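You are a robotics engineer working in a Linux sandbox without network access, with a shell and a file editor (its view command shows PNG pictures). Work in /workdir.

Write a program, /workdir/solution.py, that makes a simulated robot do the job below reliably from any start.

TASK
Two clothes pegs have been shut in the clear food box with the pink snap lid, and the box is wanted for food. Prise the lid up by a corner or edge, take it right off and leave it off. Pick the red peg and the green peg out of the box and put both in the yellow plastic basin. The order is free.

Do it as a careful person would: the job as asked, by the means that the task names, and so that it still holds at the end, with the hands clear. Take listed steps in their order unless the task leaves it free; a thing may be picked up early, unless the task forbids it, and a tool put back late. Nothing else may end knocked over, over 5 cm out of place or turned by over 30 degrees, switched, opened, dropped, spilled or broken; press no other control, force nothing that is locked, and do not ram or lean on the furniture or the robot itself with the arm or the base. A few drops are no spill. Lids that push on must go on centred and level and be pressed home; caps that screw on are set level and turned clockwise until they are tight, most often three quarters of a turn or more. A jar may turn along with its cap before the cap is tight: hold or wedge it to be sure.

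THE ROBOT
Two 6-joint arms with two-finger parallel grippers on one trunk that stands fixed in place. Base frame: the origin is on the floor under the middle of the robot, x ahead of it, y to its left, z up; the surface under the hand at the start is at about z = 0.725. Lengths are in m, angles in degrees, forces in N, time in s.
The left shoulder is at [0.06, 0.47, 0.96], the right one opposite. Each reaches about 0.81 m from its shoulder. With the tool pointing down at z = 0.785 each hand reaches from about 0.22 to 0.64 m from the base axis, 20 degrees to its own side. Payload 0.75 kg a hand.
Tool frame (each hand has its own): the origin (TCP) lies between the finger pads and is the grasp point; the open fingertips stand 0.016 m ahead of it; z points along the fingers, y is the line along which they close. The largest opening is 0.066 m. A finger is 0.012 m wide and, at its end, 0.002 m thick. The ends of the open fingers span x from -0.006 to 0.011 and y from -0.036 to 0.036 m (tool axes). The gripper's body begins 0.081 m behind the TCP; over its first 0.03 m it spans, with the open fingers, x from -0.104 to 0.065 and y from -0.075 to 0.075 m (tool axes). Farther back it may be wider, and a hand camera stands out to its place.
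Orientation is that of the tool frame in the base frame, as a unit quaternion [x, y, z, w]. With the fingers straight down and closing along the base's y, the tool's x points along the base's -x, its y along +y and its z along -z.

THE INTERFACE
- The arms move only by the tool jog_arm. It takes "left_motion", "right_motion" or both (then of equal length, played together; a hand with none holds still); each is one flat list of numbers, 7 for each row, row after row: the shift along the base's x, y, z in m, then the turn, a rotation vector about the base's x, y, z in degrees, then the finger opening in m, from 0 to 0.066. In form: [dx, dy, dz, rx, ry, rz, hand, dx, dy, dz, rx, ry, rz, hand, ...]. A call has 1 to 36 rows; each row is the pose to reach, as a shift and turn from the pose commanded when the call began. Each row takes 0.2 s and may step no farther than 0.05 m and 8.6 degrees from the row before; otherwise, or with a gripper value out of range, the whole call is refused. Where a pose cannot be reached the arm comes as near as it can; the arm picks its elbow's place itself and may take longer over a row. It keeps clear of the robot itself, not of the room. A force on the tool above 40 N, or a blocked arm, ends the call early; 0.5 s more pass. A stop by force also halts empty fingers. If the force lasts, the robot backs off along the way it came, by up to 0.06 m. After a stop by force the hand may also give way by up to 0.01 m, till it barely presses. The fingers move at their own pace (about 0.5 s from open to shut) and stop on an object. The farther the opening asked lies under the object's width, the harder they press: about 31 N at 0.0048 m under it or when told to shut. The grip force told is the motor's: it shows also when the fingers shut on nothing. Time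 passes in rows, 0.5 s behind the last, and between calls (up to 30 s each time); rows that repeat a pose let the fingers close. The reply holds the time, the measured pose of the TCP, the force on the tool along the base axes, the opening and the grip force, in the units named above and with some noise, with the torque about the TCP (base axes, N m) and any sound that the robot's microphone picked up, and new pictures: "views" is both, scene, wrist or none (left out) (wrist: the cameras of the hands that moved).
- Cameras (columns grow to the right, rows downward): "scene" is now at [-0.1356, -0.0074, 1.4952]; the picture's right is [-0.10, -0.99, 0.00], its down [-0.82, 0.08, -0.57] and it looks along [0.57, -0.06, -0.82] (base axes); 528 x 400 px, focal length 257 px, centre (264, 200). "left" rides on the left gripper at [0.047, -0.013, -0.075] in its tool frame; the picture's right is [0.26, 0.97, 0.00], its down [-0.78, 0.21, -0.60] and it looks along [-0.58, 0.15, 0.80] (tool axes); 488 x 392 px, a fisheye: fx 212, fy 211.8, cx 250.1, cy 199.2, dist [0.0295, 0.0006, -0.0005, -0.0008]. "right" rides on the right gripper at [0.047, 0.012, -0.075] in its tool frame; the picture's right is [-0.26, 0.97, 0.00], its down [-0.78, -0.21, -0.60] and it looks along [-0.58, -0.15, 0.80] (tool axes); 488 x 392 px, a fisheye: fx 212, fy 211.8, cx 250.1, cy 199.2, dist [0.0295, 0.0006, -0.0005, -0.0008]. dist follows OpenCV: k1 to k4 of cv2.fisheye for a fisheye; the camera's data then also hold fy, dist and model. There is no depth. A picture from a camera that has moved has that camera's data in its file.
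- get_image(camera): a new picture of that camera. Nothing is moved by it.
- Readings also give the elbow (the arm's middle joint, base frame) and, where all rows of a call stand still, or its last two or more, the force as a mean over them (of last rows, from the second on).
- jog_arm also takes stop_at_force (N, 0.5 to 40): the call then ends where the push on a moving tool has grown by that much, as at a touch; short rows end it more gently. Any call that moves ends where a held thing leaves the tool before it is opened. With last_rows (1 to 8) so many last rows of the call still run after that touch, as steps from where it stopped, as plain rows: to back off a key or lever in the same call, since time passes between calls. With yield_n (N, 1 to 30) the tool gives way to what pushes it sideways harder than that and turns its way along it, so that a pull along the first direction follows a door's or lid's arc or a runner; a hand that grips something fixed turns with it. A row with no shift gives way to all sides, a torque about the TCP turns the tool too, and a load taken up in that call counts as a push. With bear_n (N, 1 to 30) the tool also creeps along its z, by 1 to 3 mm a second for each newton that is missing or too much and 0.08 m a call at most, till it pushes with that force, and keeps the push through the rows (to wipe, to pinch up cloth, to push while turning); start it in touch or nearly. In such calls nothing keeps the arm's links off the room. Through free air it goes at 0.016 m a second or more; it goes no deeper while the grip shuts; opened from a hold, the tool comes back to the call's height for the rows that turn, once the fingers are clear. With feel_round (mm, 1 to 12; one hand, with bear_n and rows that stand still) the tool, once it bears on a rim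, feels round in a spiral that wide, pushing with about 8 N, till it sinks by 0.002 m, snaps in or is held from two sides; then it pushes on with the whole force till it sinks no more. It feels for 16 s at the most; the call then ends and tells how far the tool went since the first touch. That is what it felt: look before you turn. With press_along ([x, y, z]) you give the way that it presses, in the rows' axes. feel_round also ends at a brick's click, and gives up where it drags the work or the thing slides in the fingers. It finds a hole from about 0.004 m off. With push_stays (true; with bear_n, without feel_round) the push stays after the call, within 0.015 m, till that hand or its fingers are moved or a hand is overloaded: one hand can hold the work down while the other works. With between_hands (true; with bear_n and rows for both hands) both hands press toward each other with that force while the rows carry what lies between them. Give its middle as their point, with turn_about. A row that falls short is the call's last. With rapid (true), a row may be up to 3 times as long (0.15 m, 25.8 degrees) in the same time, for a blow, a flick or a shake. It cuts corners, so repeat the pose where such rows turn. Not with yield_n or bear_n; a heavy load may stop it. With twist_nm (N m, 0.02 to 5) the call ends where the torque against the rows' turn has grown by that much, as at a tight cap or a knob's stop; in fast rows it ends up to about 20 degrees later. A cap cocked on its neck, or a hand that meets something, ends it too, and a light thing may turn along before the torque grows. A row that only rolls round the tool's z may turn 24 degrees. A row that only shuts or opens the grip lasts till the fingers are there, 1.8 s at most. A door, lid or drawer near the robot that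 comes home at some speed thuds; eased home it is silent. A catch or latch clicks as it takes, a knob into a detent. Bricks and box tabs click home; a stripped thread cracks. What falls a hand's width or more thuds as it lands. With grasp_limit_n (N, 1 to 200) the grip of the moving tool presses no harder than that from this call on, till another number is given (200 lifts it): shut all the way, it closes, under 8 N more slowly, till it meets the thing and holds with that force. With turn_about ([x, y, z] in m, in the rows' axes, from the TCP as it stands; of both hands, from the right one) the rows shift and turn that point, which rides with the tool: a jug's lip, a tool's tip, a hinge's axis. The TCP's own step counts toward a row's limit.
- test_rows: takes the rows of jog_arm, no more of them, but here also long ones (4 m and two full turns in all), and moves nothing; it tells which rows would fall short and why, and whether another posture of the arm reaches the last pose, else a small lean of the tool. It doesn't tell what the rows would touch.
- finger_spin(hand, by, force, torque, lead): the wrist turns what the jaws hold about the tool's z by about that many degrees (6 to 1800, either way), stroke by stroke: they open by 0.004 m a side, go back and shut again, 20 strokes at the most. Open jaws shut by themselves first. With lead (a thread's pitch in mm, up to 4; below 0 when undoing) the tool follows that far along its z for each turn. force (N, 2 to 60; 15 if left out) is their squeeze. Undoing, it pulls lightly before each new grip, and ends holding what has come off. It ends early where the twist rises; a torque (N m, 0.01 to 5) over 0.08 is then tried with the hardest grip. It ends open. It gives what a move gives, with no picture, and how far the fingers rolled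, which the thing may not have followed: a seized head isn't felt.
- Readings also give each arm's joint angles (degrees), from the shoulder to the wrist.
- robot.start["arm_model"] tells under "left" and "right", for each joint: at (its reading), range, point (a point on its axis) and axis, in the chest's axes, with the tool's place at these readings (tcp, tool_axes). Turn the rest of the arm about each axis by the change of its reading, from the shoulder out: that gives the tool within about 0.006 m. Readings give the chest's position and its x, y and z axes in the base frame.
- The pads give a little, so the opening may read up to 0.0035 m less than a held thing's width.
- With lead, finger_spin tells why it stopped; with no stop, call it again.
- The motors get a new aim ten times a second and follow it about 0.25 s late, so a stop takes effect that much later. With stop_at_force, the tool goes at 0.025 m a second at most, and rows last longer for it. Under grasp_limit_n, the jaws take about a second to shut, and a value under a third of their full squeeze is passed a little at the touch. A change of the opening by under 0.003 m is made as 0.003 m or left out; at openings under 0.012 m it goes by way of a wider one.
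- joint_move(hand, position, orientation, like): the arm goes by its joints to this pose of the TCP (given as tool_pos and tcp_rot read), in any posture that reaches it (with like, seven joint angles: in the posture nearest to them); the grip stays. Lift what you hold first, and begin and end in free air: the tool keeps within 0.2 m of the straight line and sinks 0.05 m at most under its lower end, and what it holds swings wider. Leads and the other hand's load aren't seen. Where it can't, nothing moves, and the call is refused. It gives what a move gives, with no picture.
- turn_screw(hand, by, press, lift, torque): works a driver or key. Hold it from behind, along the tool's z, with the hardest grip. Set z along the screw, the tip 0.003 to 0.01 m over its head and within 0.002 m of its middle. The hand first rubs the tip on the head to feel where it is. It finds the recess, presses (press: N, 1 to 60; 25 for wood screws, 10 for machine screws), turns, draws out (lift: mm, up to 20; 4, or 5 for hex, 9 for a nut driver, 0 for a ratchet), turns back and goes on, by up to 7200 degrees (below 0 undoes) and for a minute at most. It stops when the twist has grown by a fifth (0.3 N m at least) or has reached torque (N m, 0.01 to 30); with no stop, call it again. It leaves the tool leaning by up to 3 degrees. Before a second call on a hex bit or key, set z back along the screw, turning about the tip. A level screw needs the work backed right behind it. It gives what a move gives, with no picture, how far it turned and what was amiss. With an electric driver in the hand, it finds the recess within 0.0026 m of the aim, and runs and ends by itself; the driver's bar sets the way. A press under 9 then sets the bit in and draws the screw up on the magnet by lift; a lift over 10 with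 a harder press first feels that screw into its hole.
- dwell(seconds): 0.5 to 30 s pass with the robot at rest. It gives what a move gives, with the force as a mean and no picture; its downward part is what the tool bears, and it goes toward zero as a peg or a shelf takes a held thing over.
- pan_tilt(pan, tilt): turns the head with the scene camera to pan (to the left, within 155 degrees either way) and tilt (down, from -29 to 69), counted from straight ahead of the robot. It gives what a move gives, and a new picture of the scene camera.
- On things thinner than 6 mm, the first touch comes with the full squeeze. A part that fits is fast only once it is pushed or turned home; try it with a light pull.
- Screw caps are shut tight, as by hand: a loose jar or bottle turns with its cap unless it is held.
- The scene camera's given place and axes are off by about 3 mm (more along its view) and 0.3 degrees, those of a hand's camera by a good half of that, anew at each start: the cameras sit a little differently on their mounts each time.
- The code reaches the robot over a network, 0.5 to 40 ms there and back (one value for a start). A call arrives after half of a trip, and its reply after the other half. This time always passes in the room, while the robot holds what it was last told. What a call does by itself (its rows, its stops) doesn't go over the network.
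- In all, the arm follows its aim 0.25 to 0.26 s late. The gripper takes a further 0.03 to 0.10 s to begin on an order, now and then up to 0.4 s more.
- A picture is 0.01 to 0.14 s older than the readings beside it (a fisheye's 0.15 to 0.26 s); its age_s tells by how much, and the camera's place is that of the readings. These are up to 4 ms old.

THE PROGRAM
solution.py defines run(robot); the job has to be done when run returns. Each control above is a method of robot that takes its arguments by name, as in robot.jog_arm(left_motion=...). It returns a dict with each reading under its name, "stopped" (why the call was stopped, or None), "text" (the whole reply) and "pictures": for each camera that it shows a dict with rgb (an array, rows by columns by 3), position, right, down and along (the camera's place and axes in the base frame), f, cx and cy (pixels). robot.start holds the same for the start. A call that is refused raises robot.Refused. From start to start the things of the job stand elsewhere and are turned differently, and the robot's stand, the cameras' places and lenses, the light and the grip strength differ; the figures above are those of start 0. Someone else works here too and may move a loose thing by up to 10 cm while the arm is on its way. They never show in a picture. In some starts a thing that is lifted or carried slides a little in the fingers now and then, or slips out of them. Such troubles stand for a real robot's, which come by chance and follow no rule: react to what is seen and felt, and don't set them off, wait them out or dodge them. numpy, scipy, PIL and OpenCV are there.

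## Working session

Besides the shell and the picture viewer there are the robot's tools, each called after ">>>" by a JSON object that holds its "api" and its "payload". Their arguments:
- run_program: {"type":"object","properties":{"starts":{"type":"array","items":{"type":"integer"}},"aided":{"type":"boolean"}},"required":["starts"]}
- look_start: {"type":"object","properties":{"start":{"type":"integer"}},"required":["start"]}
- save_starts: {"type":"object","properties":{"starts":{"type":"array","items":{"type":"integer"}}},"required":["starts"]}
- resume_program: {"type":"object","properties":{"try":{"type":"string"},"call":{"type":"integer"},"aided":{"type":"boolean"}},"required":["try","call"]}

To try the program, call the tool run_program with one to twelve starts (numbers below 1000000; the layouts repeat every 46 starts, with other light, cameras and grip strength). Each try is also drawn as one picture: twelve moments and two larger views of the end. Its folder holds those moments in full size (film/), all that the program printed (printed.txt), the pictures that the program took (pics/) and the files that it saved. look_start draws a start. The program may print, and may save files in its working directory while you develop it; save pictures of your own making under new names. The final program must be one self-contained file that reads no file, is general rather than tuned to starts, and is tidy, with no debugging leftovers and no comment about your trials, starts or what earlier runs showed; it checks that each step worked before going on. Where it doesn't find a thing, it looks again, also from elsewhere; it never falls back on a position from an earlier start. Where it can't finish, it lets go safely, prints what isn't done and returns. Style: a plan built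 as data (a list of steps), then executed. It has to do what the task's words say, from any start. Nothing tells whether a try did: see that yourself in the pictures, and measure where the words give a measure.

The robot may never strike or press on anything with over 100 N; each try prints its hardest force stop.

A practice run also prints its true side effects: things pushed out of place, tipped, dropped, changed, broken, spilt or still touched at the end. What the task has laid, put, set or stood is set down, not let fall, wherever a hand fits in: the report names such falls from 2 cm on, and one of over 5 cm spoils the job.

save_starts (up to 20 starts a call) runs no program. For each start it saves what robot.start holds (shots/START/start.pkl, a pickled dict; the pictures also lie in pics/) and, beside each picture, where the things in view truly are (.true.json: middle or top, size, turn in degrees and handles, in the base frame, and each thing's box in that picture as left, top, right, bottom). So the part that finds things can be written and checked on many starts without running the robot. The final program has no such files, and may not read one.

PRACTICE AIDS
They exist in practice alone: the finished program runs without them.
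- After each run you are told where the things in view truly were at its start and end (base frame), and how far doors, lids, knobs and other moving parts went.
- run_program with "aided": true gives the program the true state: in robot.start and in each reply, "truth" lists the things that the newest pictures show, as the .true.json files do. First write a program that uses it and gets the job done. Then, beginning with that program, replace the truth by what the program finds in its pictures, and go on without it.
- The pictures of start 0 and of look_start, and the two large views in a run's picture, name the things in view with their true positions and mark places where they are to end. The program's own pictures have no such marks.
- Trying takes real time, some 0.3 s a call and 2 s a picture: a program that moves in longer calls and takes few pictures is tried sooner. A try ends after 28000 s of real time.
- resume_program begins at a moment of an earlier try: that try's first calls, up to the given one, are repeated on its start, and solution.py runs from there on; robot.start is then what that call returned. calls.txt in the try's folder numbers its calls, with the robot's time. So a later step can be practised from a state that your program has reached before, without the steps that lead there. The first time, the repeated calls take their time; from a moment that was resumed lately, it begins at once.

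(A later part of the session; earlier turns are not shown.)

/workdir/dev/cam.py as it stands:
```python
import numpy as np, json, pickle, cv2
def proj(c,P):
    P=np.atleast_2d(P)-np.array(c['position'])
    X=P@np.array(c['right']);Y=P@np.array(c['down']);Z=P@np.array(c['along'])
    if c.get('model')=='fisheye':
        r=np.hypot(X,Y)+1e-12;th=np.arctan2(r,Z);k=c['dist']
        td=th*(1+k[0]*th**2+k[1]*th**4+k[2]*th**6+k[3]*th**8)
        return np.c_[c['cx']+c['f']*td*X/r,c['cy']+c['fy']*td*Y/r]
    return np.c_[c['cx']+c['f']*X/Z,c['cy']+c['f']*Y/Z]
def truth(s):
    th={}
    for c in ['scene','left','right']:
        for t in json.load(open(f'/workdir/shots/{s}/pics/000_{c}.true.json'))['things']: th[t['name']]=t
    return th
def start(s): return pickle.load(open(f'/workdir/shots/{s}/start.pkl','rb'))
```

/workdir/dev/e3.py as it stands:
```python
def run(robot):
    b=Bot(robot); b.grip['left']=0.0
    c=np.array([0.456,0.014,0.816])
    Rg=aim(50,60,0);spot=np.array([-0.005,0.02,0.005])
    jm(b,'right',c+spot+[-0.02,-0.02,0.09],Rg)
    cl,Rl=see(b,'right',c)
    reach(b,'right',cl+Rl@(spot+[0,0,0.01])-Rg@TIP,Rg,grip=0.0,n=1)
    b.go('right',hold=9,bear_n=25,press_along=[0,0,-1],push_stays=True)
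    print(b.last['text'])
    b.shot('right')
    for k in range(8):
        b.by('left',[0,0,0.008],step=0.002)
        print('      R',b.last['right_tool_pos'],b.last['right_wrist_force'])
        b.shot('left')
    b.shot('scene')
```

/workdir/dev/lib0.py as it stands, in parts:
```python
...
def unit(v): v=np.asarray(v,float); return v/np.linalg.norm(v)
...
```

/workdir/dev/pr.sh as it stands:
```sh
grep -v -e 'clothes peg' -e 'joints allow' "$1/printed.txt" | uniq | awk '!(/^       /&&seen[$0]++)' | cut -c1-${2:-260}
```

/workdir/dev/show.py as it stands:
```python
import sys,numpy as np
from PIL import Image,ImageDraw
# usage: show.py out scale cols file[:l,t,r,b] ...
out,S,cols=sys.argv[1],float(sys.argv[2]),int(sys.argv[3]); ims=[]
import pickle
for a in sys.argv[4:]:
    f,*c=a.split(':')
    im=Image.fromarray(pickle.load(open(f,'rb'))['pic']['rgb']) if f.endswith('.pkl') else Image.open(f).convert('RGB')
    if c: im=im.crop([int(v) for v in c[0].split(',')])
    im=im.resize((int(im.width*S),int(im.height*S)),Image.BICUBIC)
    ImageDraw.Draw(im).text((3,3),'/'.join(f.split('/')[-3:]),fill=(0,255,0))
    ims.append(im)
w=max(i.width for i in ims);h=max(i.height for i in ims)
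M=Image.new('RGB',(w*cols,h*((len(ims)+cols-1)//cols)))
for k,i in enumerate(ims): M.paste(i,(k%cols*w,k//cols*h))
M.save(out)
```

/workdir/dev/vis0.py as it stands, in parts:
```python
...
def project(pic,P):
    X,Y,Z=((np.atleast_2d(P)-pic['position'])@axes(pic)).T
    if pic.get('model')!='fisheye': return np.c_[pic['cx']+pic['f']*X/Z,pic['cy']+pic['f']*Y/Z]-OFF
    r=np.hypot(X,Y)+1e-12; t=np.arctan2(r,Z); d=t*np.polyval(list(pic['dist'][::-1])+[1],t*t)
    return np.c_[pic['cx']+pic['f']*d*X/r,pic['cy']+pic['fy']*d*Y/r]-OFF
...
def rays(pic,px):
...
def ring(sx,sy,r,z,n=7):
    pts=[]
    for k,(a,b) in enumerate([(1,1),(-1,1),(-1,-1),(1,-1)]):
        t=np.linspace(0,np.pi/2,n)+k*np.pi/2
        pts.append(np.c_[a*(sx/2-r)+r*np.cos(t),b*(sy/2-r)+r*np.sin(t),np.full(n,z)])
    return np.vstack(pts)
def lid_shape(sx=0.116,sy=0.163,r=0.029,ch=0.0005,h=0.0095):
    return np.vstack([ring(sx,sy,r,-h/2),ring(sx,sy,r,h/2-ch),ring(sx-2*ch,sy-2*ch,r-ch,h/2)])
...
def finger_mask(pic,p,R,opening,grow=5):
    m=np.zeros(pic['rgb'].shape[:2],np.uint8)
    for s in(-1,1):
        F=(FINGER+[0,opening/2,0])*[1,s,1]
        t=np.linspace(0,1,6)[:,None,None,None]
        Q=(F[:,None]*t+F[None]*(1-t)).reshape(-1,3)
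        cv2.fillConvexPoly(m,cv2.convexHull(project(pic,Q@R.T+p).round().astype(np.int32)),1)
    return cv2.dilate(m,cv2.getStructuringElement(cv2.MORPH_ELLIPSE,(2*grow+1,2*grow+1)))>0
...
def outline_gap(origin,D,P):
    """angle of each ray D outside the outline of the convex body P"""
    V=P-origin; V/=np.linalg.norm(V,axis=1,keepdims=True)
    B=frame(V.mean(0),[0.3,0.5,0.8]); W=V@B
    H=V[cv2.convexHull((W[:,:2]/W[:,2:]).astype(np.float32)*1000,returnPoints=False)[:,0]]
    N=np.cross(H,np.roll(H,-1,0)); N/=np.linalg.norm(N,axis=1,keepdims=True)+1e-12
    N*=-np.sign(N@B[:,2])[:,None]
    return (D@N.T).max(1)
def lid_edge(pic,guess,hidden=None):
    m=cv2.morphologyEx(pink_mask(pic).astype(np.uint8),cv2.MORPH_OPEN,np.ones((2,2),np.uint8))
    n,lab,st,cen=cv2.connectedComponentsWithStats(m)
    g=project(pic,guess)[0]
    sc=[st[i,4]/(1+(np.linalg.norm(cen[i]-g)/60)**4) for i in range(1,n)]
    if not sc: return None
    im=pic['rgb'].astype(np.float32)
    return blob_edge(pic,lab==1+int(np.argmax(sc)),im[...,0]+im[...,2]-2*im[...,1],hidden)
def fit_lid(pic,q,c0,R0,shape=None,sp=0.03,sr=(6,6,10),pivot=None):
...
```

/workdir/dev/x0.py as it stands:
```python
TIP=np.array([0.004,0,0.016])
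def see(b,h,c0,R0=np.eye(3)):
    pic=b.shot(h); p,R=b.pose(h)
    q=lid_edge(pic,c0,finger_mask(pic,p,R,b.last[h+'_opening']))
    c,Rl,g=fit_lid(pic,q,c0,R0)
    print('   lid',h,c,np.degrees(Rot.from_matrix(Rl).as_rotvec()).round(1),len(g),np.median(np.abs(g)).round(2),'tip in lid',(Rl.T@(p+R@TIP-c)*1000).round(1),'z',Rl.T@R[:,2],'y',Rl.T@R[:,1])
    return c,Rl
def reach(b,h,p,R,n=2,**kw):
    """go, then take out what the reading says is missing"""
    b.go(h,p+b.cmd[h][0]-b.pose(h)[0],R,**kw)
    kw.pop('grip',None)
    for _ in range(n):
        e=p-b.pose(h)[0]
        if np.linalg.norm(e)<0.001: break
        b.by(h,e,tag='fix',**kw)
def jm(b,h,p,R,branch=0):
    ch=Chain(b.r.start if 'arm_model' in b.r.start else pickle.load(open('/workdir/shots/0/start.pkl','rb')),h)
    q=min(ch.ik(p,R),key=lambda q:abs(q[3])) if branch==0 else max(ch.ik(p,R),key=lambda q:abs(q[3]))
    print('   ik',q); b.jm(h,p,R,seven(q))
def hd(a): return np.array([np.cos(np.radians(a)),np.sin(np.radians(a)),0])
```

View /workdir/dev/o.png

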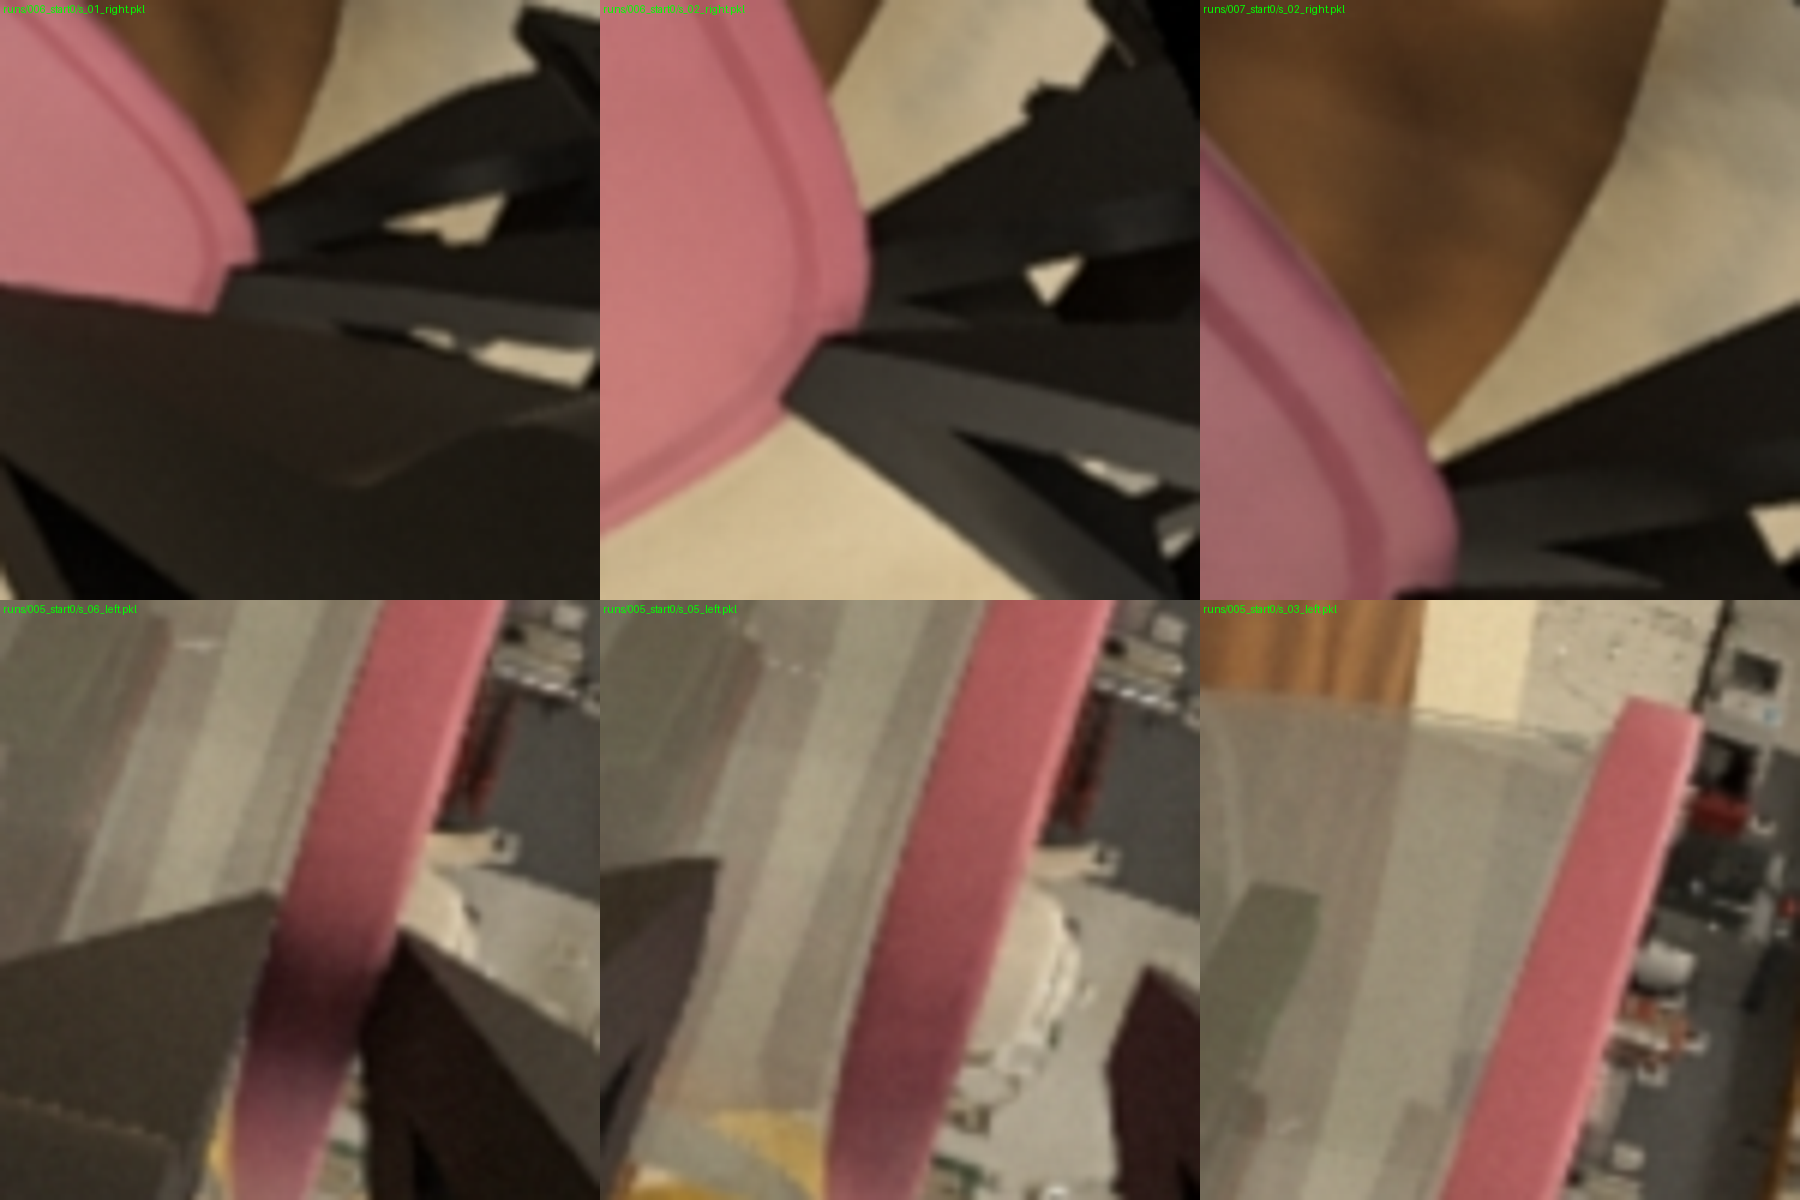

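```bash
cd /workdir; cat > dev/t3.py <<'E'
exec(open('dev/lib0.py').read());exec(open('dev/vis0.py').read())
import sys; sys.path.insert(0,'dev')
from cam import truth,start
A=[];data=[]
for s in range(48):
    d=start(s);pic=d['pictures']['scene'];c0=np.array(truth(s)['lid']['centre'])
    q=lid_edge(pic,c0);D=rays(pic,q)
    def res(x): return outline_gap(pic['position'],D,lid_shape(x[2]*1e-3,x[3]*1e-3,x[5]*1e-3)@Rot.from_euler('z',x[4],degrees=True).as_matrix().T+c0+[x[0]*1e-3,x[1]*1e-3,0])*pic['f']
    r=least_squares(res,[0,0,116,163,0,28],loss='cauchy',f_scale=.5);A.append(np.r_[r.x,np.median(np.abs(r.fun))])
A=np.array(A);print(np.median(A,0),A.std(0))
# finger tips
from scipy.ndimage import map_coordinates as mc
def corner(im,guess,dirs):
    """intersect two straight dark/bright edges leaving guess along dirs"""
    g=np.array(guess,float)
    for it in range(4):
        L=[]
        for d,lo,hi in dirs:
            d=unit(d);n=np.array([-d[1],d[0]]);t=np.arange(lo,hi,1.);s=np.arange(-5,5.01,.25) if it==0 else np.arange(-2.5,2.51,.25)
            P=g+t[:,None,None]*d+s[None,:,None]*n
            f=mc(im,[P[...,1],P[...,0]],order=1);gr=np.abs(np.diff(f,axis=1))**2
            e=(gr*(s[1:]-.125)).sum(1)/gr.sum(1);a,b=np.polyfit(t,e,1)
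            L.append((g+b*n,d+a*n))
        u=np.linalg.solve(np.c_[L[0][1],-L[1][1]],L[1][0]-L[0][0]);g=L[0][0]+u[0]*L[0][1]
    return g
G={('left',-1):((183,136),[((-1,.15),4,25),((-1.7,19),3,15)]),('left',1):((317.5,168.5),[((77,46),4,25),((-7.7,15.3),3,13)]),
   ('right',-1):((185,169.5),[((-77,46),4,25),((7,14.3),3,13)]),('right',1):((314.5,136.5),[((1,.15),4,25),((2,17),3,15)])}
obs={}
for (c,sg),(g,dirs) in G.items():
    P=np.array([corner(start(s)['pictures'][c]['rgb'].max(2).astype(float),g,dirs) for s in range(48)])
    obs[c,sg]=np.median(P,0);print(c,sg,obs[c,sg],P.std(0))
C={}
for c in('left','right'):
    M=[]
    for s in range(48):
        d=start(s);p=d['pictures'][c];R=Rot.from_quat(d[c+'_tcp_rot']).as_matrix();t=np.array(d[c+'_tool_pos'])
        M.append([R.T@(p['position']-t)]+[R.T@p[k] for k in('right','down','along')])
    M=np.mean(M,0);C[c]=dict(p,position=M[0],right=M[1],down=M[2],along=M[3]);print(M)
r=least_squares(lambda P:np.concatenate([project(C[c],P*[1,sg,1])[0]-o for (c,sg),o in obs.items()]),[0,0.03,0.02]);print(r.x,r.fun)
E
python3 dev/t3.py
```

```text
[ -0.1088  -1.1154 110.6272 158.933    0.127   30.9609   0.1125] [3.98   3.6856 1.1525 1.1703 0.3382 1.2271 0.0195]
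left -1 [185.5481 135.0029] [2.2377 2.5956]
left 1 [317.2873 168.0411] [2.2556 2.1973]
right -1 [182.0107 168.3429] [1.9592 2.0197]
right 1 [313.8893 135.9216] [2.0611 1.9445]
[[ 0.0471 -0.0125 -0.0751]
 [ 0.2562  0.9666 -0.0001]
 [-0.7759  0.2056 -0.5964]
 [-0.5764  0.1529  0.8027]]
[[ 0.0471  0.0125 -0.0762]
 [-0.2563  0.9666  0.0003]
 [-0.7758 -0.2055 -0.5965]
 [-0.5766 -0.1531  0.8026]]
[0.0086 0.0331 0.0162] [-0.531   1.1715  0.2794  0.2964  0.1142 -1.0091 -0.3745 -0.5313]
```

```bash
cd /workdir; cat > dev/t4.py <<'E'
exec(open('dev/lib0.py').read());exec(open('dev/vis0.py').read())
from PIL import Image
out=[]
def load(f):
    d=pickle.load(open(f'runs/{f}.pkl','rb'));pic=d['pic'];h=f.split('_')[-1];rd=d['read']
    p=np.array(rd[h+'_tool_pos']);R=Rot.from_quat(rd[h+'_tcp_rot']).as_matrix()
    return pic,p,R,finger_mask(pic,p,R,rd[h+'_opening']),[np.array(t['centre']) for t in d['truth'] if t['name']=='lid'][0]
for f,px in [('006_start0/s_01_right',[(330+232/6,90+266/6),(330+213/6,90+315/6)]),('006_start0/s_02_right',[(380+222/6,90+338/6),(380+180/6,90+402/6)]),('005_start0/s_01_left',None),('005_start0/s_02_left',None),('005_start0/s_03_left',None),('005_start0/s_05_left',None)]:
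    pic,p,R,hid,c0=load(f)
    q=lid_edge(pic,c0,hid);c,Rl,g=fit_lid(pic,q,c0,np.eye(3))
    print(f,c,np.degrees(Rot.from_matrix(Rl).as_rotvec()),np.median(np.abs(g)),'tip',Rl.T@(p+R@[0.004,0,0.016]-c))
    if px:
        D=rays(pic,np.array(px)-.5)@Rl;o=Rl.T@(pic['position']-c);P=o+D*((0.006-o[2])/D[:,2:]);print(P,np.linalg.norm(P[:,:2]-[-0.029,0.0525],axis=1))
    S=3;im=cv2.resize(pic['rgb'],None,fx=S,fy=S,interpolation=cv2.INTER_CUBIC)
    for a in (project(pic,np.vstack([ring(.116,.163,.029,z,12) for z in(-.005,.005)])@Rl.T+c)+.5)*S: cv2.circle(im,tuple(a.astype(int)),1,(0,0,255),-1)
    for a,gg in zip((q+.5)*S,g): cv2.circle(im,tuple(a.astype(int)),1,(0,255,0) if abs(gg)<.5 else (255,255,0) if gg>0 else (255,0,0),-1)
    out.append(im[:640,300:1300] if px else im[40:680,400:900])
Image.fromarray(np.vstack([np.hstack(out[:2]),np.hstack(out[2:])])).save('dev/o.png')
E
python3 dev/t4.py
```

```text
006_start0/s_01_right [0.461  0.0265 0.8156] [ 1.7472  1.6617 -1.9341] 0.4657663192392395 tip [-0.0145 -0.0597  0.0713]
[[-0.0491  0.0597  0.006 ]
 [-0.0411  0.0673  0.006 ]] [0.0214 0.0191]
006_start0/s_02_right [0.4594 0.0223 0.8151] [ 2.0583  0.4499 -2.5682] 0.23754789376831167 tip [ 0.0195 -0.0144  0.0094]
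[[-0.0473  0.0653  0.006 ]
 [-0.0398  0.0728  0.006 ]] [0.0223 0.023 ]
005_start0/s_01_left [0.4659 0.0185 0.8095] [ 1.475  -0.5029  0.3522] 0.15307483896909607 tip [-0.0987  0.1183  0.0695]
005_start0/s_02_left [0.4659 0.0172 0.8103] [ 1.4728 -0.907   2.3769] 0.1830506039380281 tip [-0.0666  0.0985  0.0268]
005_start0/s_03_left [0.4669 0.0173 0.8123] [ 1.4172 -0.8055 -0.5138] 0.19120256145041548 tip [-0.0623  0.0774 -0.0018]
005_start0/s_05_left [0.4675 0.0141 0.8114] [ 1.708  -0.7466 -1.5757] 0.2641488305175343 tip [-0.0486  0.0727 -0.0014]
```

View /workdir/dev/o.png

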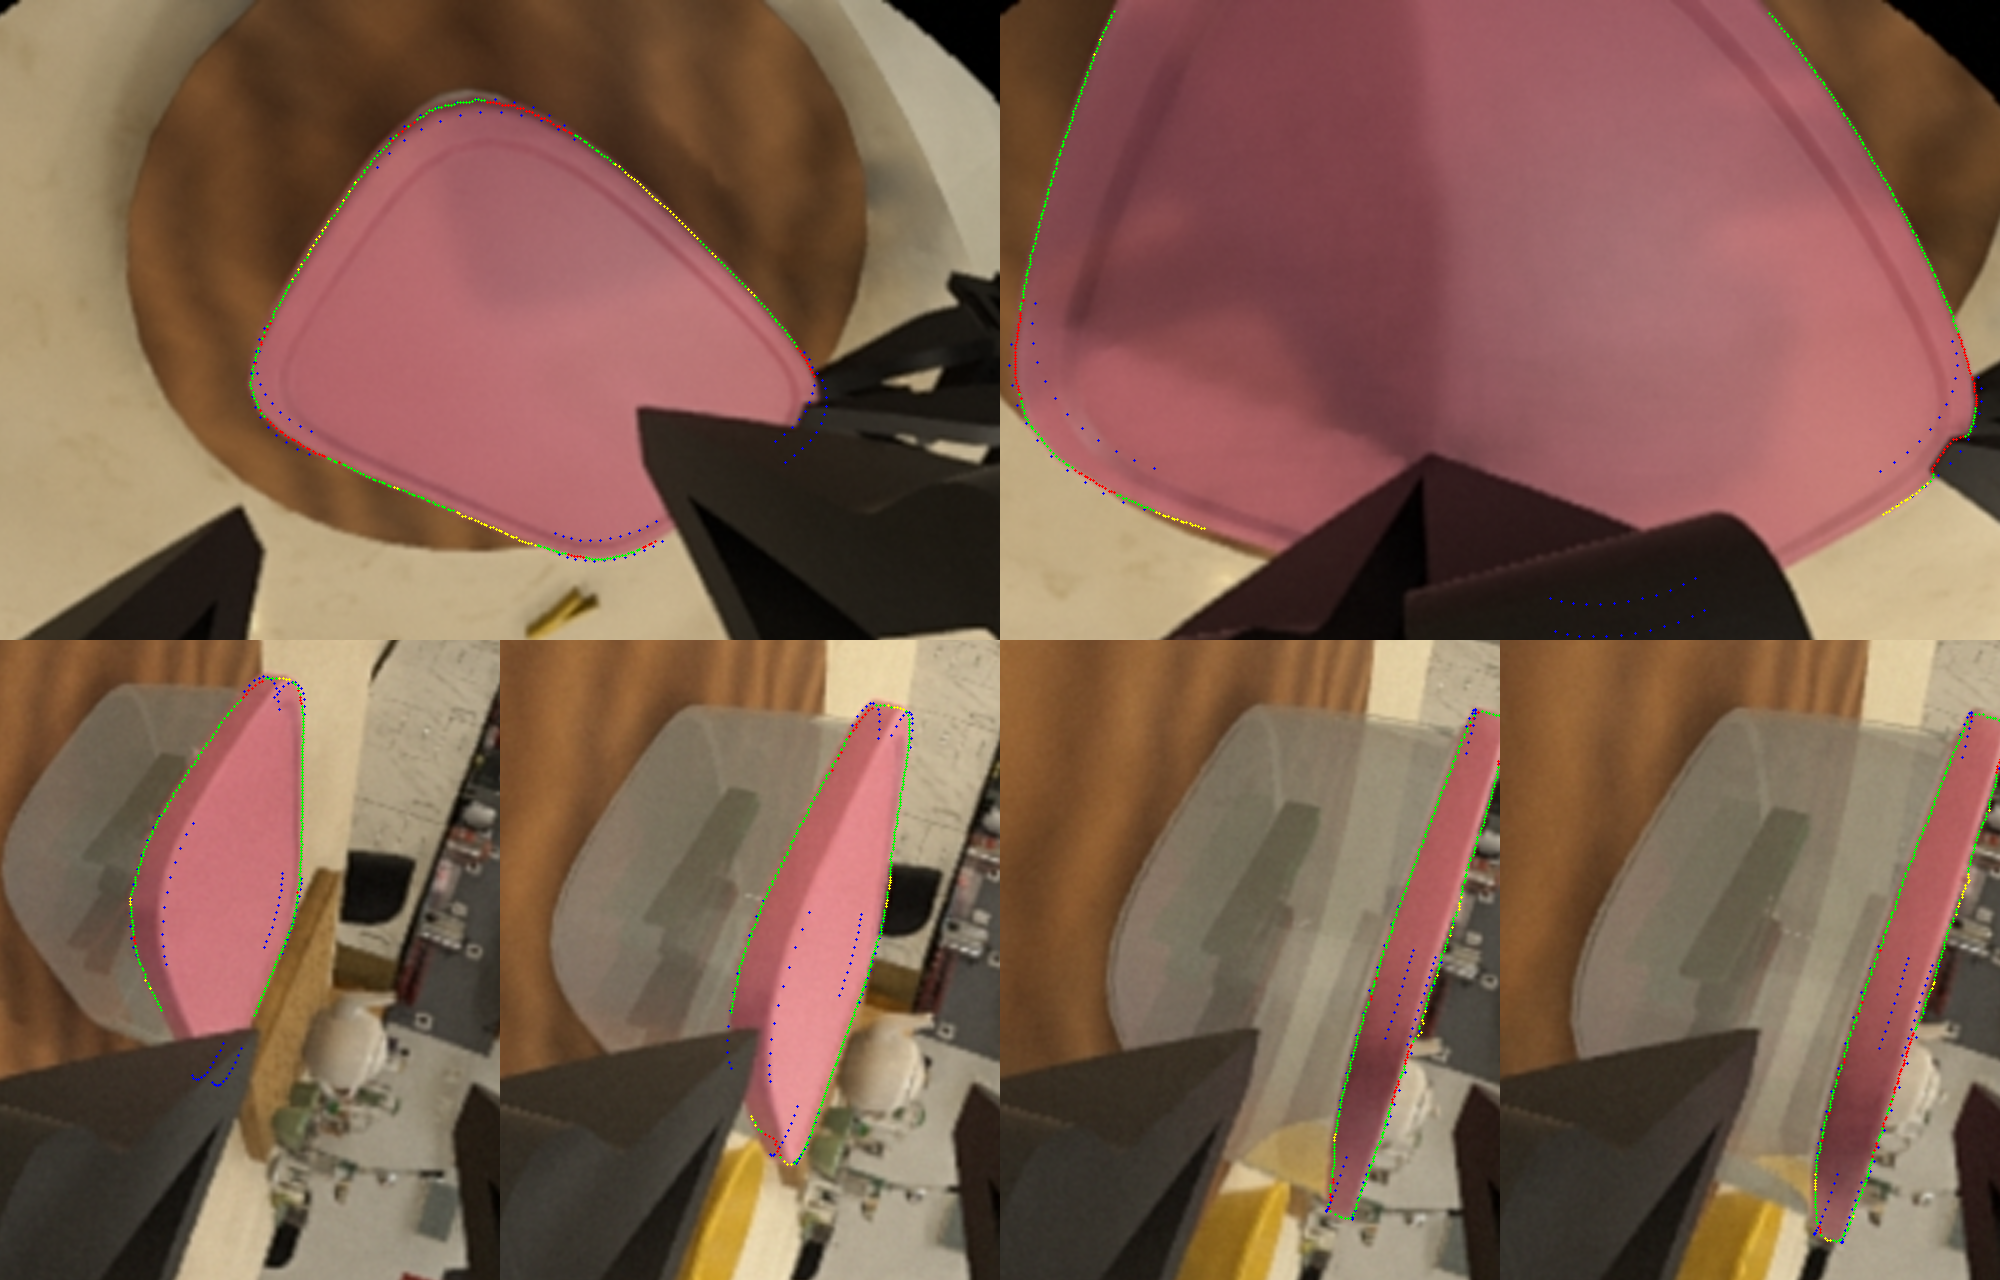

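```bash
cd /workdir; sed -i 's/spot=np.array(\[-0.005,0.02,0.005\])/spot=np.array([0.018,-0.052,0.005])/; s/bear_n=25/bear_n=30/; s/Rg=aim(50,60,0)/Rg=aim(47,75,0)/; s/range(8)/range(5)/' dev/e3.py; cat dev/lib0.py dev/kin0.py dev/vis0.py dev/x0.py dev/e3.py > solution.py; cat > dev/last.sh <<'E'
R=$(ls -d runs/* | tail -1); echo $R; dev/pr.sh $R ${1:-220} | grep -v -e '^left_' -e '^right_' -e '^chest' -e '^head' -e '^clock'
E
chmod +x dev/last.sh
```

```text
(no output)
```

>>> {"api": "resume_program", "payload": {"try": "runs/005_start0", "call": 17, "aided": true}}

```text
start 0: the program ran to its end; ended at 28 s after 17 calls; force stops 0; side effects: food box/cap is still touched; picture: runs/008_start0/film.png
truly, at the start (base frame, m): food box middle [0.45, 0.02, 0.789], turned 90.0 degrees; plastic basin middle [0.364, -0.228, 0.751], turned -159.0 degrees; lid middle [0.45, 0.02, 0.816], turned 90.0 degrees; round chopping board middle [0.47, 0.02, 0.742], turned 90.0 degrees; clothes peg middle [0.651, 0.214, 0.73], turned 90.0 degrees; clothes peg jaw middle [0.651, 0.225, 0.73], turned to -0.0 degrees (shut 0.0, open 26.0)
truly, at the end (base frame, m): food box middle [0.463, 0.026, 0.795], turned 96.0 degrees; clothes peg middle [0.455, 0.019, 0.776], turned 95.0 degrees; plastic basin middle [0.364, -0.228, 0.751], turned -159.0 degrees; clothes peg middle [0.476, 0.042, 0.776], turned 96.0 degrees; lid middle [0.465, 0.024, 0.823], turned 96.0 degrees; clothes peg jaw middle [0.453, 0.03, 0.777], turned to -0.0 degrees (shut 0.0, open 26.0); clothes peg jaw middle [0.474, 0.053, 0.777], turned to -0.0 degrees (shut 0.0, open 26.0); round chopping board middle [0.47, 0.02, 0.742], turned 90.0 degrees
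truly, parts that move: clothes peg jaw turns from 0 (shut) to 26 (open) degrees: -0 at the start, -0 to -0 on the way, -0 at the end; clothes peg jaw turns from 0 (shut) to 26 (open) degrees: -0 at the start, -0 to -0 on the way, -0 at the end; clothes peg jaw turns from 0 (shut) to 26 (open) degrees: -0 at the start, -0 to -0 on the way, -0 at the end; clothes peg jaw turns from 0 (shut) to 26 (open) degrees: -0 at the start, -0 to -0 on the way, -0 at the end; clothes peg jaw turns from 0 (shut) to 26 (open) degrees: -0 at the start, -0 to -0 on the way, -0 at the end; clothes peg jaw turns from 0 (shut) to 26 (open) degrees: -0 at the start, -0 to -0 on the way, -0 at the end; clothes peg jaw turns from 0 (shut) to 26 (open) degrees: -0 at the start, -0 to -0 on the way, -0 at the end; clothes peg jaw turns from 0 (shut) to 26 (open) degrees: -0 at the start, -0 to -0 on the way, -0 at the end
30.9 q [47.9, 39.1, 0.0, 125.4, 3.7, -61.3, -92.4] 
     extra {"left joints allow a turn about the tool's z of": [80.0, -260.0]}
       food box [0.464, 0.023, 0.79] 94.0 2 [0.759, 0.822]
       clothes peg [0.456, 0.015, 0.771] 94.0 2 [0.765, 0.778]
       clothes peg [0.478, 0.038, 0.771] 95.0 2 [0.764, 0.778]
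       lid [0.465, 0.023, 0.818] 94.0 2 [0.81, 0.826]
      R [0.4938, -0.0145, 0.8392] [-0.7, -3.8, 33.6]
       food box [0.464, 0.023, 0.79] 94.0 2 [0.759, 0.822]
       clothes peg [0.456, 0.015, 0.771] 94.0 2 [0.765, 0.778]
       clothes peg [0.478, 0.038, 0.771] 95.0 2 [0.764, 0.778]
       lid [0.465, 0.023, 0.818] 94.0 2 [0.81, 0.826]
[26.3]  left p [0.4093 0.0998 0.8257] err [  2.5   4.8 -22.1] rerr [1.2 2.  0.9] F [13.9, -11.4, -24.7] T [-0.42, -0.31, 0.09] op 0.0091 30.9 q [47.9, 37.8, 0.0, 125.9, 3.7, -60.1, -92.4] 
     extra {"left joints allow a turn about the tool's z of": [80.0, -260.0]}
       food box [0.463, 0.025, 0.793] 95.0 4 [0.758, 0.827]
       clothes peg [0.455, 0.017, 0.774] 95.0 4 [0.766, 0.781]
       clothes peg [0.477, 0.04, 0.773] 96.0 4 [0.766, 0.781]
       lid [0.465, 0.024, 0.82] 95.0 4 [0.809, 0.832]
      R [0.4947, -0.0127, 0.84] [-5.4, -5.6, 33.7]
       food box [0.463, 0.025, 0.793] 95.0 4 [0.758, 0.827]
       clothes peg [0.455, 0.017, 0.774] 95.0 4 [0.766, 0.781]
       clothes peg [0.477, 0.04, 0.773] 96.0 4 [0.766, 0.781]
       lid [0.465, 0.024, 0.82] 95.0 4 [0.809, 0.832]
[27.8]  left p [0.4091 0.0996 0.8314] err [  2.3   4.6 -24.4] rerr [1.5 2.1 0.9] F [12.9, -11.7, -24.8] T [-0.39, -0.27, 0.12] op 0.0091 31.2 q [47.9, 36.5, 0.0, 126.2, 3.6, -59.0, -92.5] 
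     extra {"left joints allow a turn about the tool's z of": [80.0, -260.0]}
       food box [0.463, 0.026, 0.795] 96.0 6 [0.757, 0.833]
       clothes peg [0.455, 0.019, 0.776] 95.0 6 [0.768, 0.785]
       clothes peg [0.476, 0.042, 0.776] 96.0 6 [0.768, 0.784]
       lid [0.465, 0.024, 0.823] 96.0 6 [0.807, 0.838]
      R [0.4952, -0.0122, 0.8405] [-2.9, -2.9, 34.7]
       food box [0.463, 0.026, 0.795] 96.0 6 [0.757, 0.833]
       clothes peg [0.455, 0.019, 0.776] 95.0 6 [0.768, 0.785]
       clothes peg [0.476, 0.042, 0.776] 96.0 6 [0.768, 0.784]
       lid [0.465, 0.024, 0.823] 96.0 6 [0.807, 0.838]
       food box [0.463, 0.026, 0.795] 96.0 6 [0.757, 0.833]
       clothes peg [0.455, 0.019, 0.776] 95.0 6 [0.768, 0.785]
       clothes peg [0.476, 0.042, 0.776] 96.0 6 [0.768, 0.784]
       lid [0.465, 0.024, 0.823] 96.0 6 [0.807, 0.838]
```

```bash
cd /workdir; dev/last.sh
```

```text
runs/008_start0
   ik [46.2219 36.1731 65.9831  0.2267 62.8862 -0.9052]
[15.7] jm right p [ 0.4505 -0.0637  0.9023] err [-3.5 -5.7 -8.7] rerr [-1.2  1.1 -0.3] F [-14.0, -17.2, -1.7] T [-0.33, 0.24, -0.02] op 0.066 0.2 q [46.1, 36.3, 0.0, 67.2, 0.2, 63.2, -0.7] 
       food box [0.456, 0.014, 0.789] 90.0 0 [0.76, 0.817]
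       lid [0.456, 0.014, 0.816] 90.0 0 [0.811, 0.821]
   lid right [0.4621 0.026  0.8156] [ 2.7  2.7 -1.1] 292 0.41 tip in lid [-13.4 -86.6  73.8] z [ 0.2021  0.1251 -0.9713] y [-0.7399  0.6693 -0.0677]
[16.9]  right p [ 0.4805 -0.0267  0.8427] err [-2.4977 -5.2145 -9.7708] rerr [-0.9  0.9 -0.1] F [-19.6, -20.3, -0.2] T [0.2, -0.32, 0.09] op 0.0 23.2 q [46.5, 51.0, 0.0, 51.6, 0.1, 63.6, -0.5] 
[17.6] fix right p [ 0.4812 -0.0262  0.8426] err [ -0.7954  -4.2291 -10.9416] rerr [-0.8  0.7 -0.1] F [-11.1, -12.2, -0.2] T [0.21, -0.4, 0.05] op 0.0 22.5 q [46.5, 51.3, 0.0, 51.2, 0.1, 63.7, -0.5] 
[20.1]  right p [ 0.4902 -0.019   0.8387] err [  8.2046   2.9709 -14.8416] rerr [ 2.  -1.9 -0.3] F [3.6, 2.9, 30.4] T [-0.68, 0.69, 0.03] op 0.0 23.2 q [46.4, 51.3, 0.0, 52.7, 0.0, 58.3, -0.5] 
       food box [0.462, 0.019, 0.789] 92.0 0 [0.76, 0.818]
       lid [0.462, 0.019, 0.816] 92.0 0 [0.811, 0.822]
[21.6]  left p [0.4108 0.0979 0.8159] err [ 4.   2.9 -7.9] rerr [0.1 0.5 0.9] F [6.3, -3.7, -11.1] T [-0.42, -0.53, 0.09] op 0.0094 30.7 q [48.0, 41.1, 0.0, 124.6, 3.7, -64.1, -92.4] 
       food box [0.463, 0.02, 0.789] 93.0 0 [0.76, 0.818]
       lid [0.463, 0.02, 0.816] 93.0 0 [0.811, 0.822]
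      R [0.4917, -0.0179, 0.8385] [5.4, 4.8, 34.1]
[23.2]  left p [0.4109 0.0981 0.8164] err [  4.1   3.1 -15.4] rerr [0.7 1.2 0.9] F [8.2, -6.8, -17.4] T [-0.42, -0.44, 0.1] op 0.0096 31.5 q [47.9, 40.4, 0.0, 124.8, 3.7, -62.6, -92.5] 
       food box [0.464, 0.021, 0.789] 93.0 0 [0.76, 0.818]
       lid [0.464, 0.02, 0.816] 93.0 1 [0.811, 0.822]
      R [0.4924, -0.0168, 0.8388] [-0.9, -3.4, 32.3]
[24.7]  left p [0.41   0.0994 0.8206] err [  3.2   4.4 -19.2] rerr [1.  1.6 1. ] F [10.2, -9.0, -20.6] T [-0.46, -0.31, 0.21] op 0.0094 30.9 q [47.9, 39.1, 0.0, 125.4, 3.7, -61.3, -92.4] 
       food box [0.464, 0.023, 0.79] 94.0 2 [0.759, 0.822]
       lid [0.465, 0.023, 0.818] 94.0 2 [0.81, 0.826]
      R [0.4938, -0.0145, 0.8392] [-0.7, -3.8, 33.6]
[26.3]  left p [0.4093 0.0998 0.8257] err [  2.5   4.8 -22.1] rerr [1.2 2.  0.9] F [13.9, -11.4, -24.7] T [-0.42, -0.31, 0.09] op 0.0091 30.9 q [47.9, 37.8, 0.0, 125.9, 3.7, -60.1, -92.4] 
       food box [0.463, 0.025, 0.793] 95.0 4 [0.758, 0.827]
       lid [0.465, 0.024, 0.82] 95.0 4 [0.809, 0.832]
      R [0.4947, -0.0127, 0.84] [-5.4, -5.6, 33.7]
[27.8]  left p [0.4091 0.0996 0.8314] err [  2.3   4.6 -24.4] rerr [1.5 2.1 0.9] F [12.9, -11.7, -24.8] T [-0.39, -0.27, 0.12] op 0.0091 31.2 q [47.9, 36.5, 0.0, 126.2, 3.6, -59.0, -92.5] 
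       food box [0.463, 0.026, 0.795] 96.0 6 [0.757, 0.833]
       lid [0.465, 0.024, 0.823] 96.0 6 [0.807, 0.838]
      R [0.4952, -0.0122, 0.8405] [-2.9, -2.9, 34.7]
```

```bash
cd /workdir; cat > dev/t5.py <<'E'
exec(open('dev/lib0.py').read());exec(open('dev/vis0.py').read())
def load(f):
    d=pickle.load(open(f'runs/{f}.pkl','rb'));pic=d['pic'];h=f.split('_')[-1];rd=d['read']
    p=np.array(rd[h+'_tool_pos']);R=Rot.from_quat(rd[h+'_tcp_rot']).as_matrix()
    return pic,p,R,finger_mask(pic,p,R,rd[h+'_opening']),[np.array(t['centre']) for t in d['truth'] if t['name']=='lid'][0]
F=['004_start1/'+f for f in ['s_01_left','s_02_left','s_03_left','s_06_left','s_07_right','s_08_right']]+['005_start0/s_0%d_left'%k for k in(1,2,3,5)]+['006_start0/s_01_right','006_start0/s_02_right','007_start0/s_01_right','008_start0/s_01_right']
data=[]
for f in F:
    pic,p,R,hid,c0=load(f);q=lid_edge(pic,c0,hid);c,Rl,g=fit_lid(pic,q,c0,np.eye(3));data.append((pic,rays(pic,q[::2]),c,Rl,p+R@[0.004,0,0.016]))
def se(a,b,n,z,m=48):
    t=np.linspace(0,2*np.pi,m,endpoint=False);c,s=np.cos(t),np.sin(t);r=(np.abs(c)**n+np.abs(s)**n)**(-1/n)
    return np.c_[a*r*c,b*r*s,np.full(m,z)]
def shape(x):
    a,n,i1,h1,i2,h=x[0]*1e-3,x[1],x[2]*1e-3,x[3]*1e-3,x[4]*1e-3,x[5]*1e-3;b=0.0815
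    return np.vstack([se(a,b,n,-0.005),se(a-i1,b-i1,n,-0.005+h1),se(a-i2,b-i2,n,-0.005+h)])
def res(x):
    sh=shape(x);r=[]
    for k,(pic,D,c,Rl,_) in enumerate(data):
        y=x[7+6*k:13+6*k]
        r.append(outline_gap(pic['position'],D,sh@(Rot.from_rotvec(np.radians(y[3:])).as_matrix()@Rl).T+c+y[:3]*1e-3)*212-x[6])
    return np.concatenate(r+[(x[2:6]-[0.5,8,2,10])*0.05])
s=least_squares(res,np.r_[58,6,0.5,8,2,10,0,np.zeros(6*len(data))],loss='cauchy',f_scale=.4,max_nfev=40);print(s.x[:7],np.median(np.abs(s.fun)))
for k,(pic,D,c,Rl,tip) in enumerate(data):
    y=s.x[7+6*k:13+6*k];R=Rot.from_rotvec(np.radians(y[3:])).as_matrix()@Rl;c=c+y[:3]*1e-3
    print(F[k],c,np.degrees(Rot.from_matrix(R).as_rotvec()).round(1),(R.T@(tip-c)*1000).round(1),np.median(np.abs(outline_gap(pic['position'],D,shape(s.x)@R.T+c)*212-s.x[6])).round(2))
E
time python3 dev/t5.py
```

```text
[58.6733  4.9931 -0.5815  8.3385  0.1699  9.6166 -0.3214] 0.12448186468290795
004_start1/s_01_left [0.4    0.0799 0.8113] [-3.5  3.   1.1] [-61.2  17.3 118.6] 0.11
004_start1/s_02_left [0.4306 0.0995 0.8276] [-3.6 -1.5  3.3] [ -6.8 147.5  71.9] 0.1
004_start1/s_03_left [0.4287 0.1006 0.8189] [-1.5 -0.2  3.9] [  0.2 148.2  71.2] 0.11
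004_start1/s_06_left [0.4282 0.0984 0.8188] [-1.4 -0.2  4. ] [ -4.3 137.3  65.8] 0.1
004_start1/s_07_right [0.3973 0.1174 0.8124] [1.9 2.8 1.3] [ -57.4 -136.9   74.6] 0.08
004_start1/s_08_right [0.3975 0.1151 0.811 ] [3.1 2.6 0.7] [ -51.6 -121.5   23.5] 0.13
005_start0/s_01_left [0.4657 0.0191 0.8099] [ 1.3 -0.7  0.5] [-97.9 117.7  69.8] 0.11
005_start0/s_02_left [0.4653 0.018  0.8108] [ 1.3 -0.9  1.5] [-67.5  96.6  26.7] 0.16
005_start0/s_03_left [0.465  0.0188 0.8126] [ 1.3 -0.8 -0.1] [-59.9  76.3  -2. ] 0.21
005_start0/s_05_left [0.4666 0.0153 0.8119] [ 1.6 -0.7 -0.6] [-46.4  72.4  -1.6] 0.22
006_start0/s_01_right [0.4611 0.0261 0.8151] [ 2.1  0.9 -2.1] [-13.5 -59.   72.3] 0.12
006_start0/s_02_right [0.4604 0.0225 0.8157] [ 2.3  0.8 -2.5] [ 18.5 -14.6   9. ] 0.12
007_start0/s_01_right [0.458  0.0252 0.8124] [ 2.3  0.6 -2.2] [-28.2 -11.8  72.6] 0.11
008_start0/s_01_right [0.4628 0.0264 0.8121] [ 1.9 -0.4 -2.2] [ -8.6 -88.1  76.8] 0.13/workdir/dev/t5.py:11: RuntimeWarning: divide by zero encountered in power
  t=np.linspace(0,2*np.pi,m,endpoint=False);c,s=np.cos(t),np.sin(t);r=(np.abs(c)**n+np.abs(s)**n)**(-1/n)
/workdir/dev/t5.py:12: RuntimeWarning: invalid value encountered in multiply
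  return np.c_[a*r*c,b*r*s,np.full(m,z)]

real	0m7.594s
user	0m9.625s
sys	0m0.256s
```

```bash
cd /workdir; cat > dev/t6.py <<'E'
exec(open('dev/lib0.py').read());exec(open('dev/vis0.py').read())
import sys; sys.path.insert(0,'dev')
from cam import truth,start
src=open('dev/t3.py').read();exec(src[src.index('# finger tips'):src.index('obs={}')])
for c in('left','right'):
    A=[]
    for s in range(48):
        d=start(s);p=dict(d['pictures'][c]);R=Rot.from_quat(d[c+'_tcp_rot']).as_matrix();t=np.array(d[c+'_tool_pos'])
        o=[corner(p['rgb'].max(2).astype(float),*G[c,sg]) for sg in(-1,1)]
        r=least_squares(lambda x:(project(dict(p,position=p['position']+R@x*1e-3),np.array([[0.0086,-0.0331,0.0162],[0.0086,0.0331,0.0162]])@R.T+t)-o).ravel(),[0,0,0])
        A.append(np.r_[r.x,np.abs(r.fun).max()])
    A=np.array(A);print(c,A[:6].round(1),A.mean(0),A.std(0),np.abs(A).max(0))
E
python3 dev/t6.py
```

```text
left [[ 0.6 -0.1 -1.1  0.6]
 [ 0.1  0.9 -2.7  0.7]
 [ 0.4  0.1 -1.1  0.3]
 [ 2.2  0.1 -2.5  0.9]
 [ 0.2 -2.1 -0.6  0.5]
 [-0.5  0.5  1.1  1.2]] [-0.2324 -0.0354 -0.4165  0.6031] [1.5084 1.2349 1.6371 0.6483] [4.9147 2.3552 3.7426 3.8051]
right [[-0.8  0.1  0.   0.1]
 [ 1.1 -0.1  1.2  0.3]
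 [-0.9 -0.9 -1.4  0.5]
 [-1.9  1.   1.3  0.1]
 [-0.9  0.   3.1  0.3]
 [-0.1 -0.6 -0.   0.3]] [ 0.1462 -0.0165  0.5255  0.4705] [1.2626 0.8921 1.6171 0.5517] [2.8191 2.1361 3.651  3.1262]
```

```bash
cd /workdir; cat > dev/t7.py <<'E'
exec(open('dev/lib0.py').read());exec(open('dev/vis0.py').read())
import sys; sys.path.insert(0,'dev')
from cam import truth,start
def se(a,b,n,z,m=48):
    t=np.linspace(0,2*np.pi,m,endpoint=False);c,s=np.cos(t),np.sin(t);r=(np.abs(c)**n+np.abs(s)**n)**(-1/n)
    return np.c_[a*r*c,b*r*s,np.full(m,z)]
A=[]
for s in range(48):
    d=start(s);pic=d['pictures']['scene'];c0=np.array(truth(s)['lid']['centre'])
    q=lid_edge(pic,c0);D=rays(pic,q)
    def res(x): return outline_gap(pic['position'],D,np.vstack([se(x[2]*5e-4,x[3]*5e-4,5,z) for z in(-.0048,.0048)])@Rot.from_euler('z',x[4],degrees=True).as_matrix().T+c0+[x[0]*1e-3,x[1]*1e-3,0])*pic['f']
    r=least_squares(res,[0,0,116,163,0],loss='cauchy',f_scale=.5);A.append(np.r_[r.x,np.median(np.abs(r.fun)),1000*np.linalg.norm(c0-pic['position'])/pic['f']])
A=np.array(A);print(np.median(A,0),A.std(0));print(np.polyfit(A[:,-1],A[:,2],1),np.polyfit(A[:,-1],A[:,3],1))
E
python3 dev/t7.py; python3 dev/show.py dev/o.png 5 2 runs/006_start0/s_02_right.pkl:150,90,330,230 runs/008_start0/s_02_right.pkl:150,90,330,230
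```

```text
[ -0.3386  -1.1766 110.6436 158.63     0.1051   0.1032   3.8687] [3.9776 3.6771 1.1267 1.1155 0.3169 0.0222 0.3933]
[ -0.4292 112.2598] [ -0.0073 158.666 ]
```

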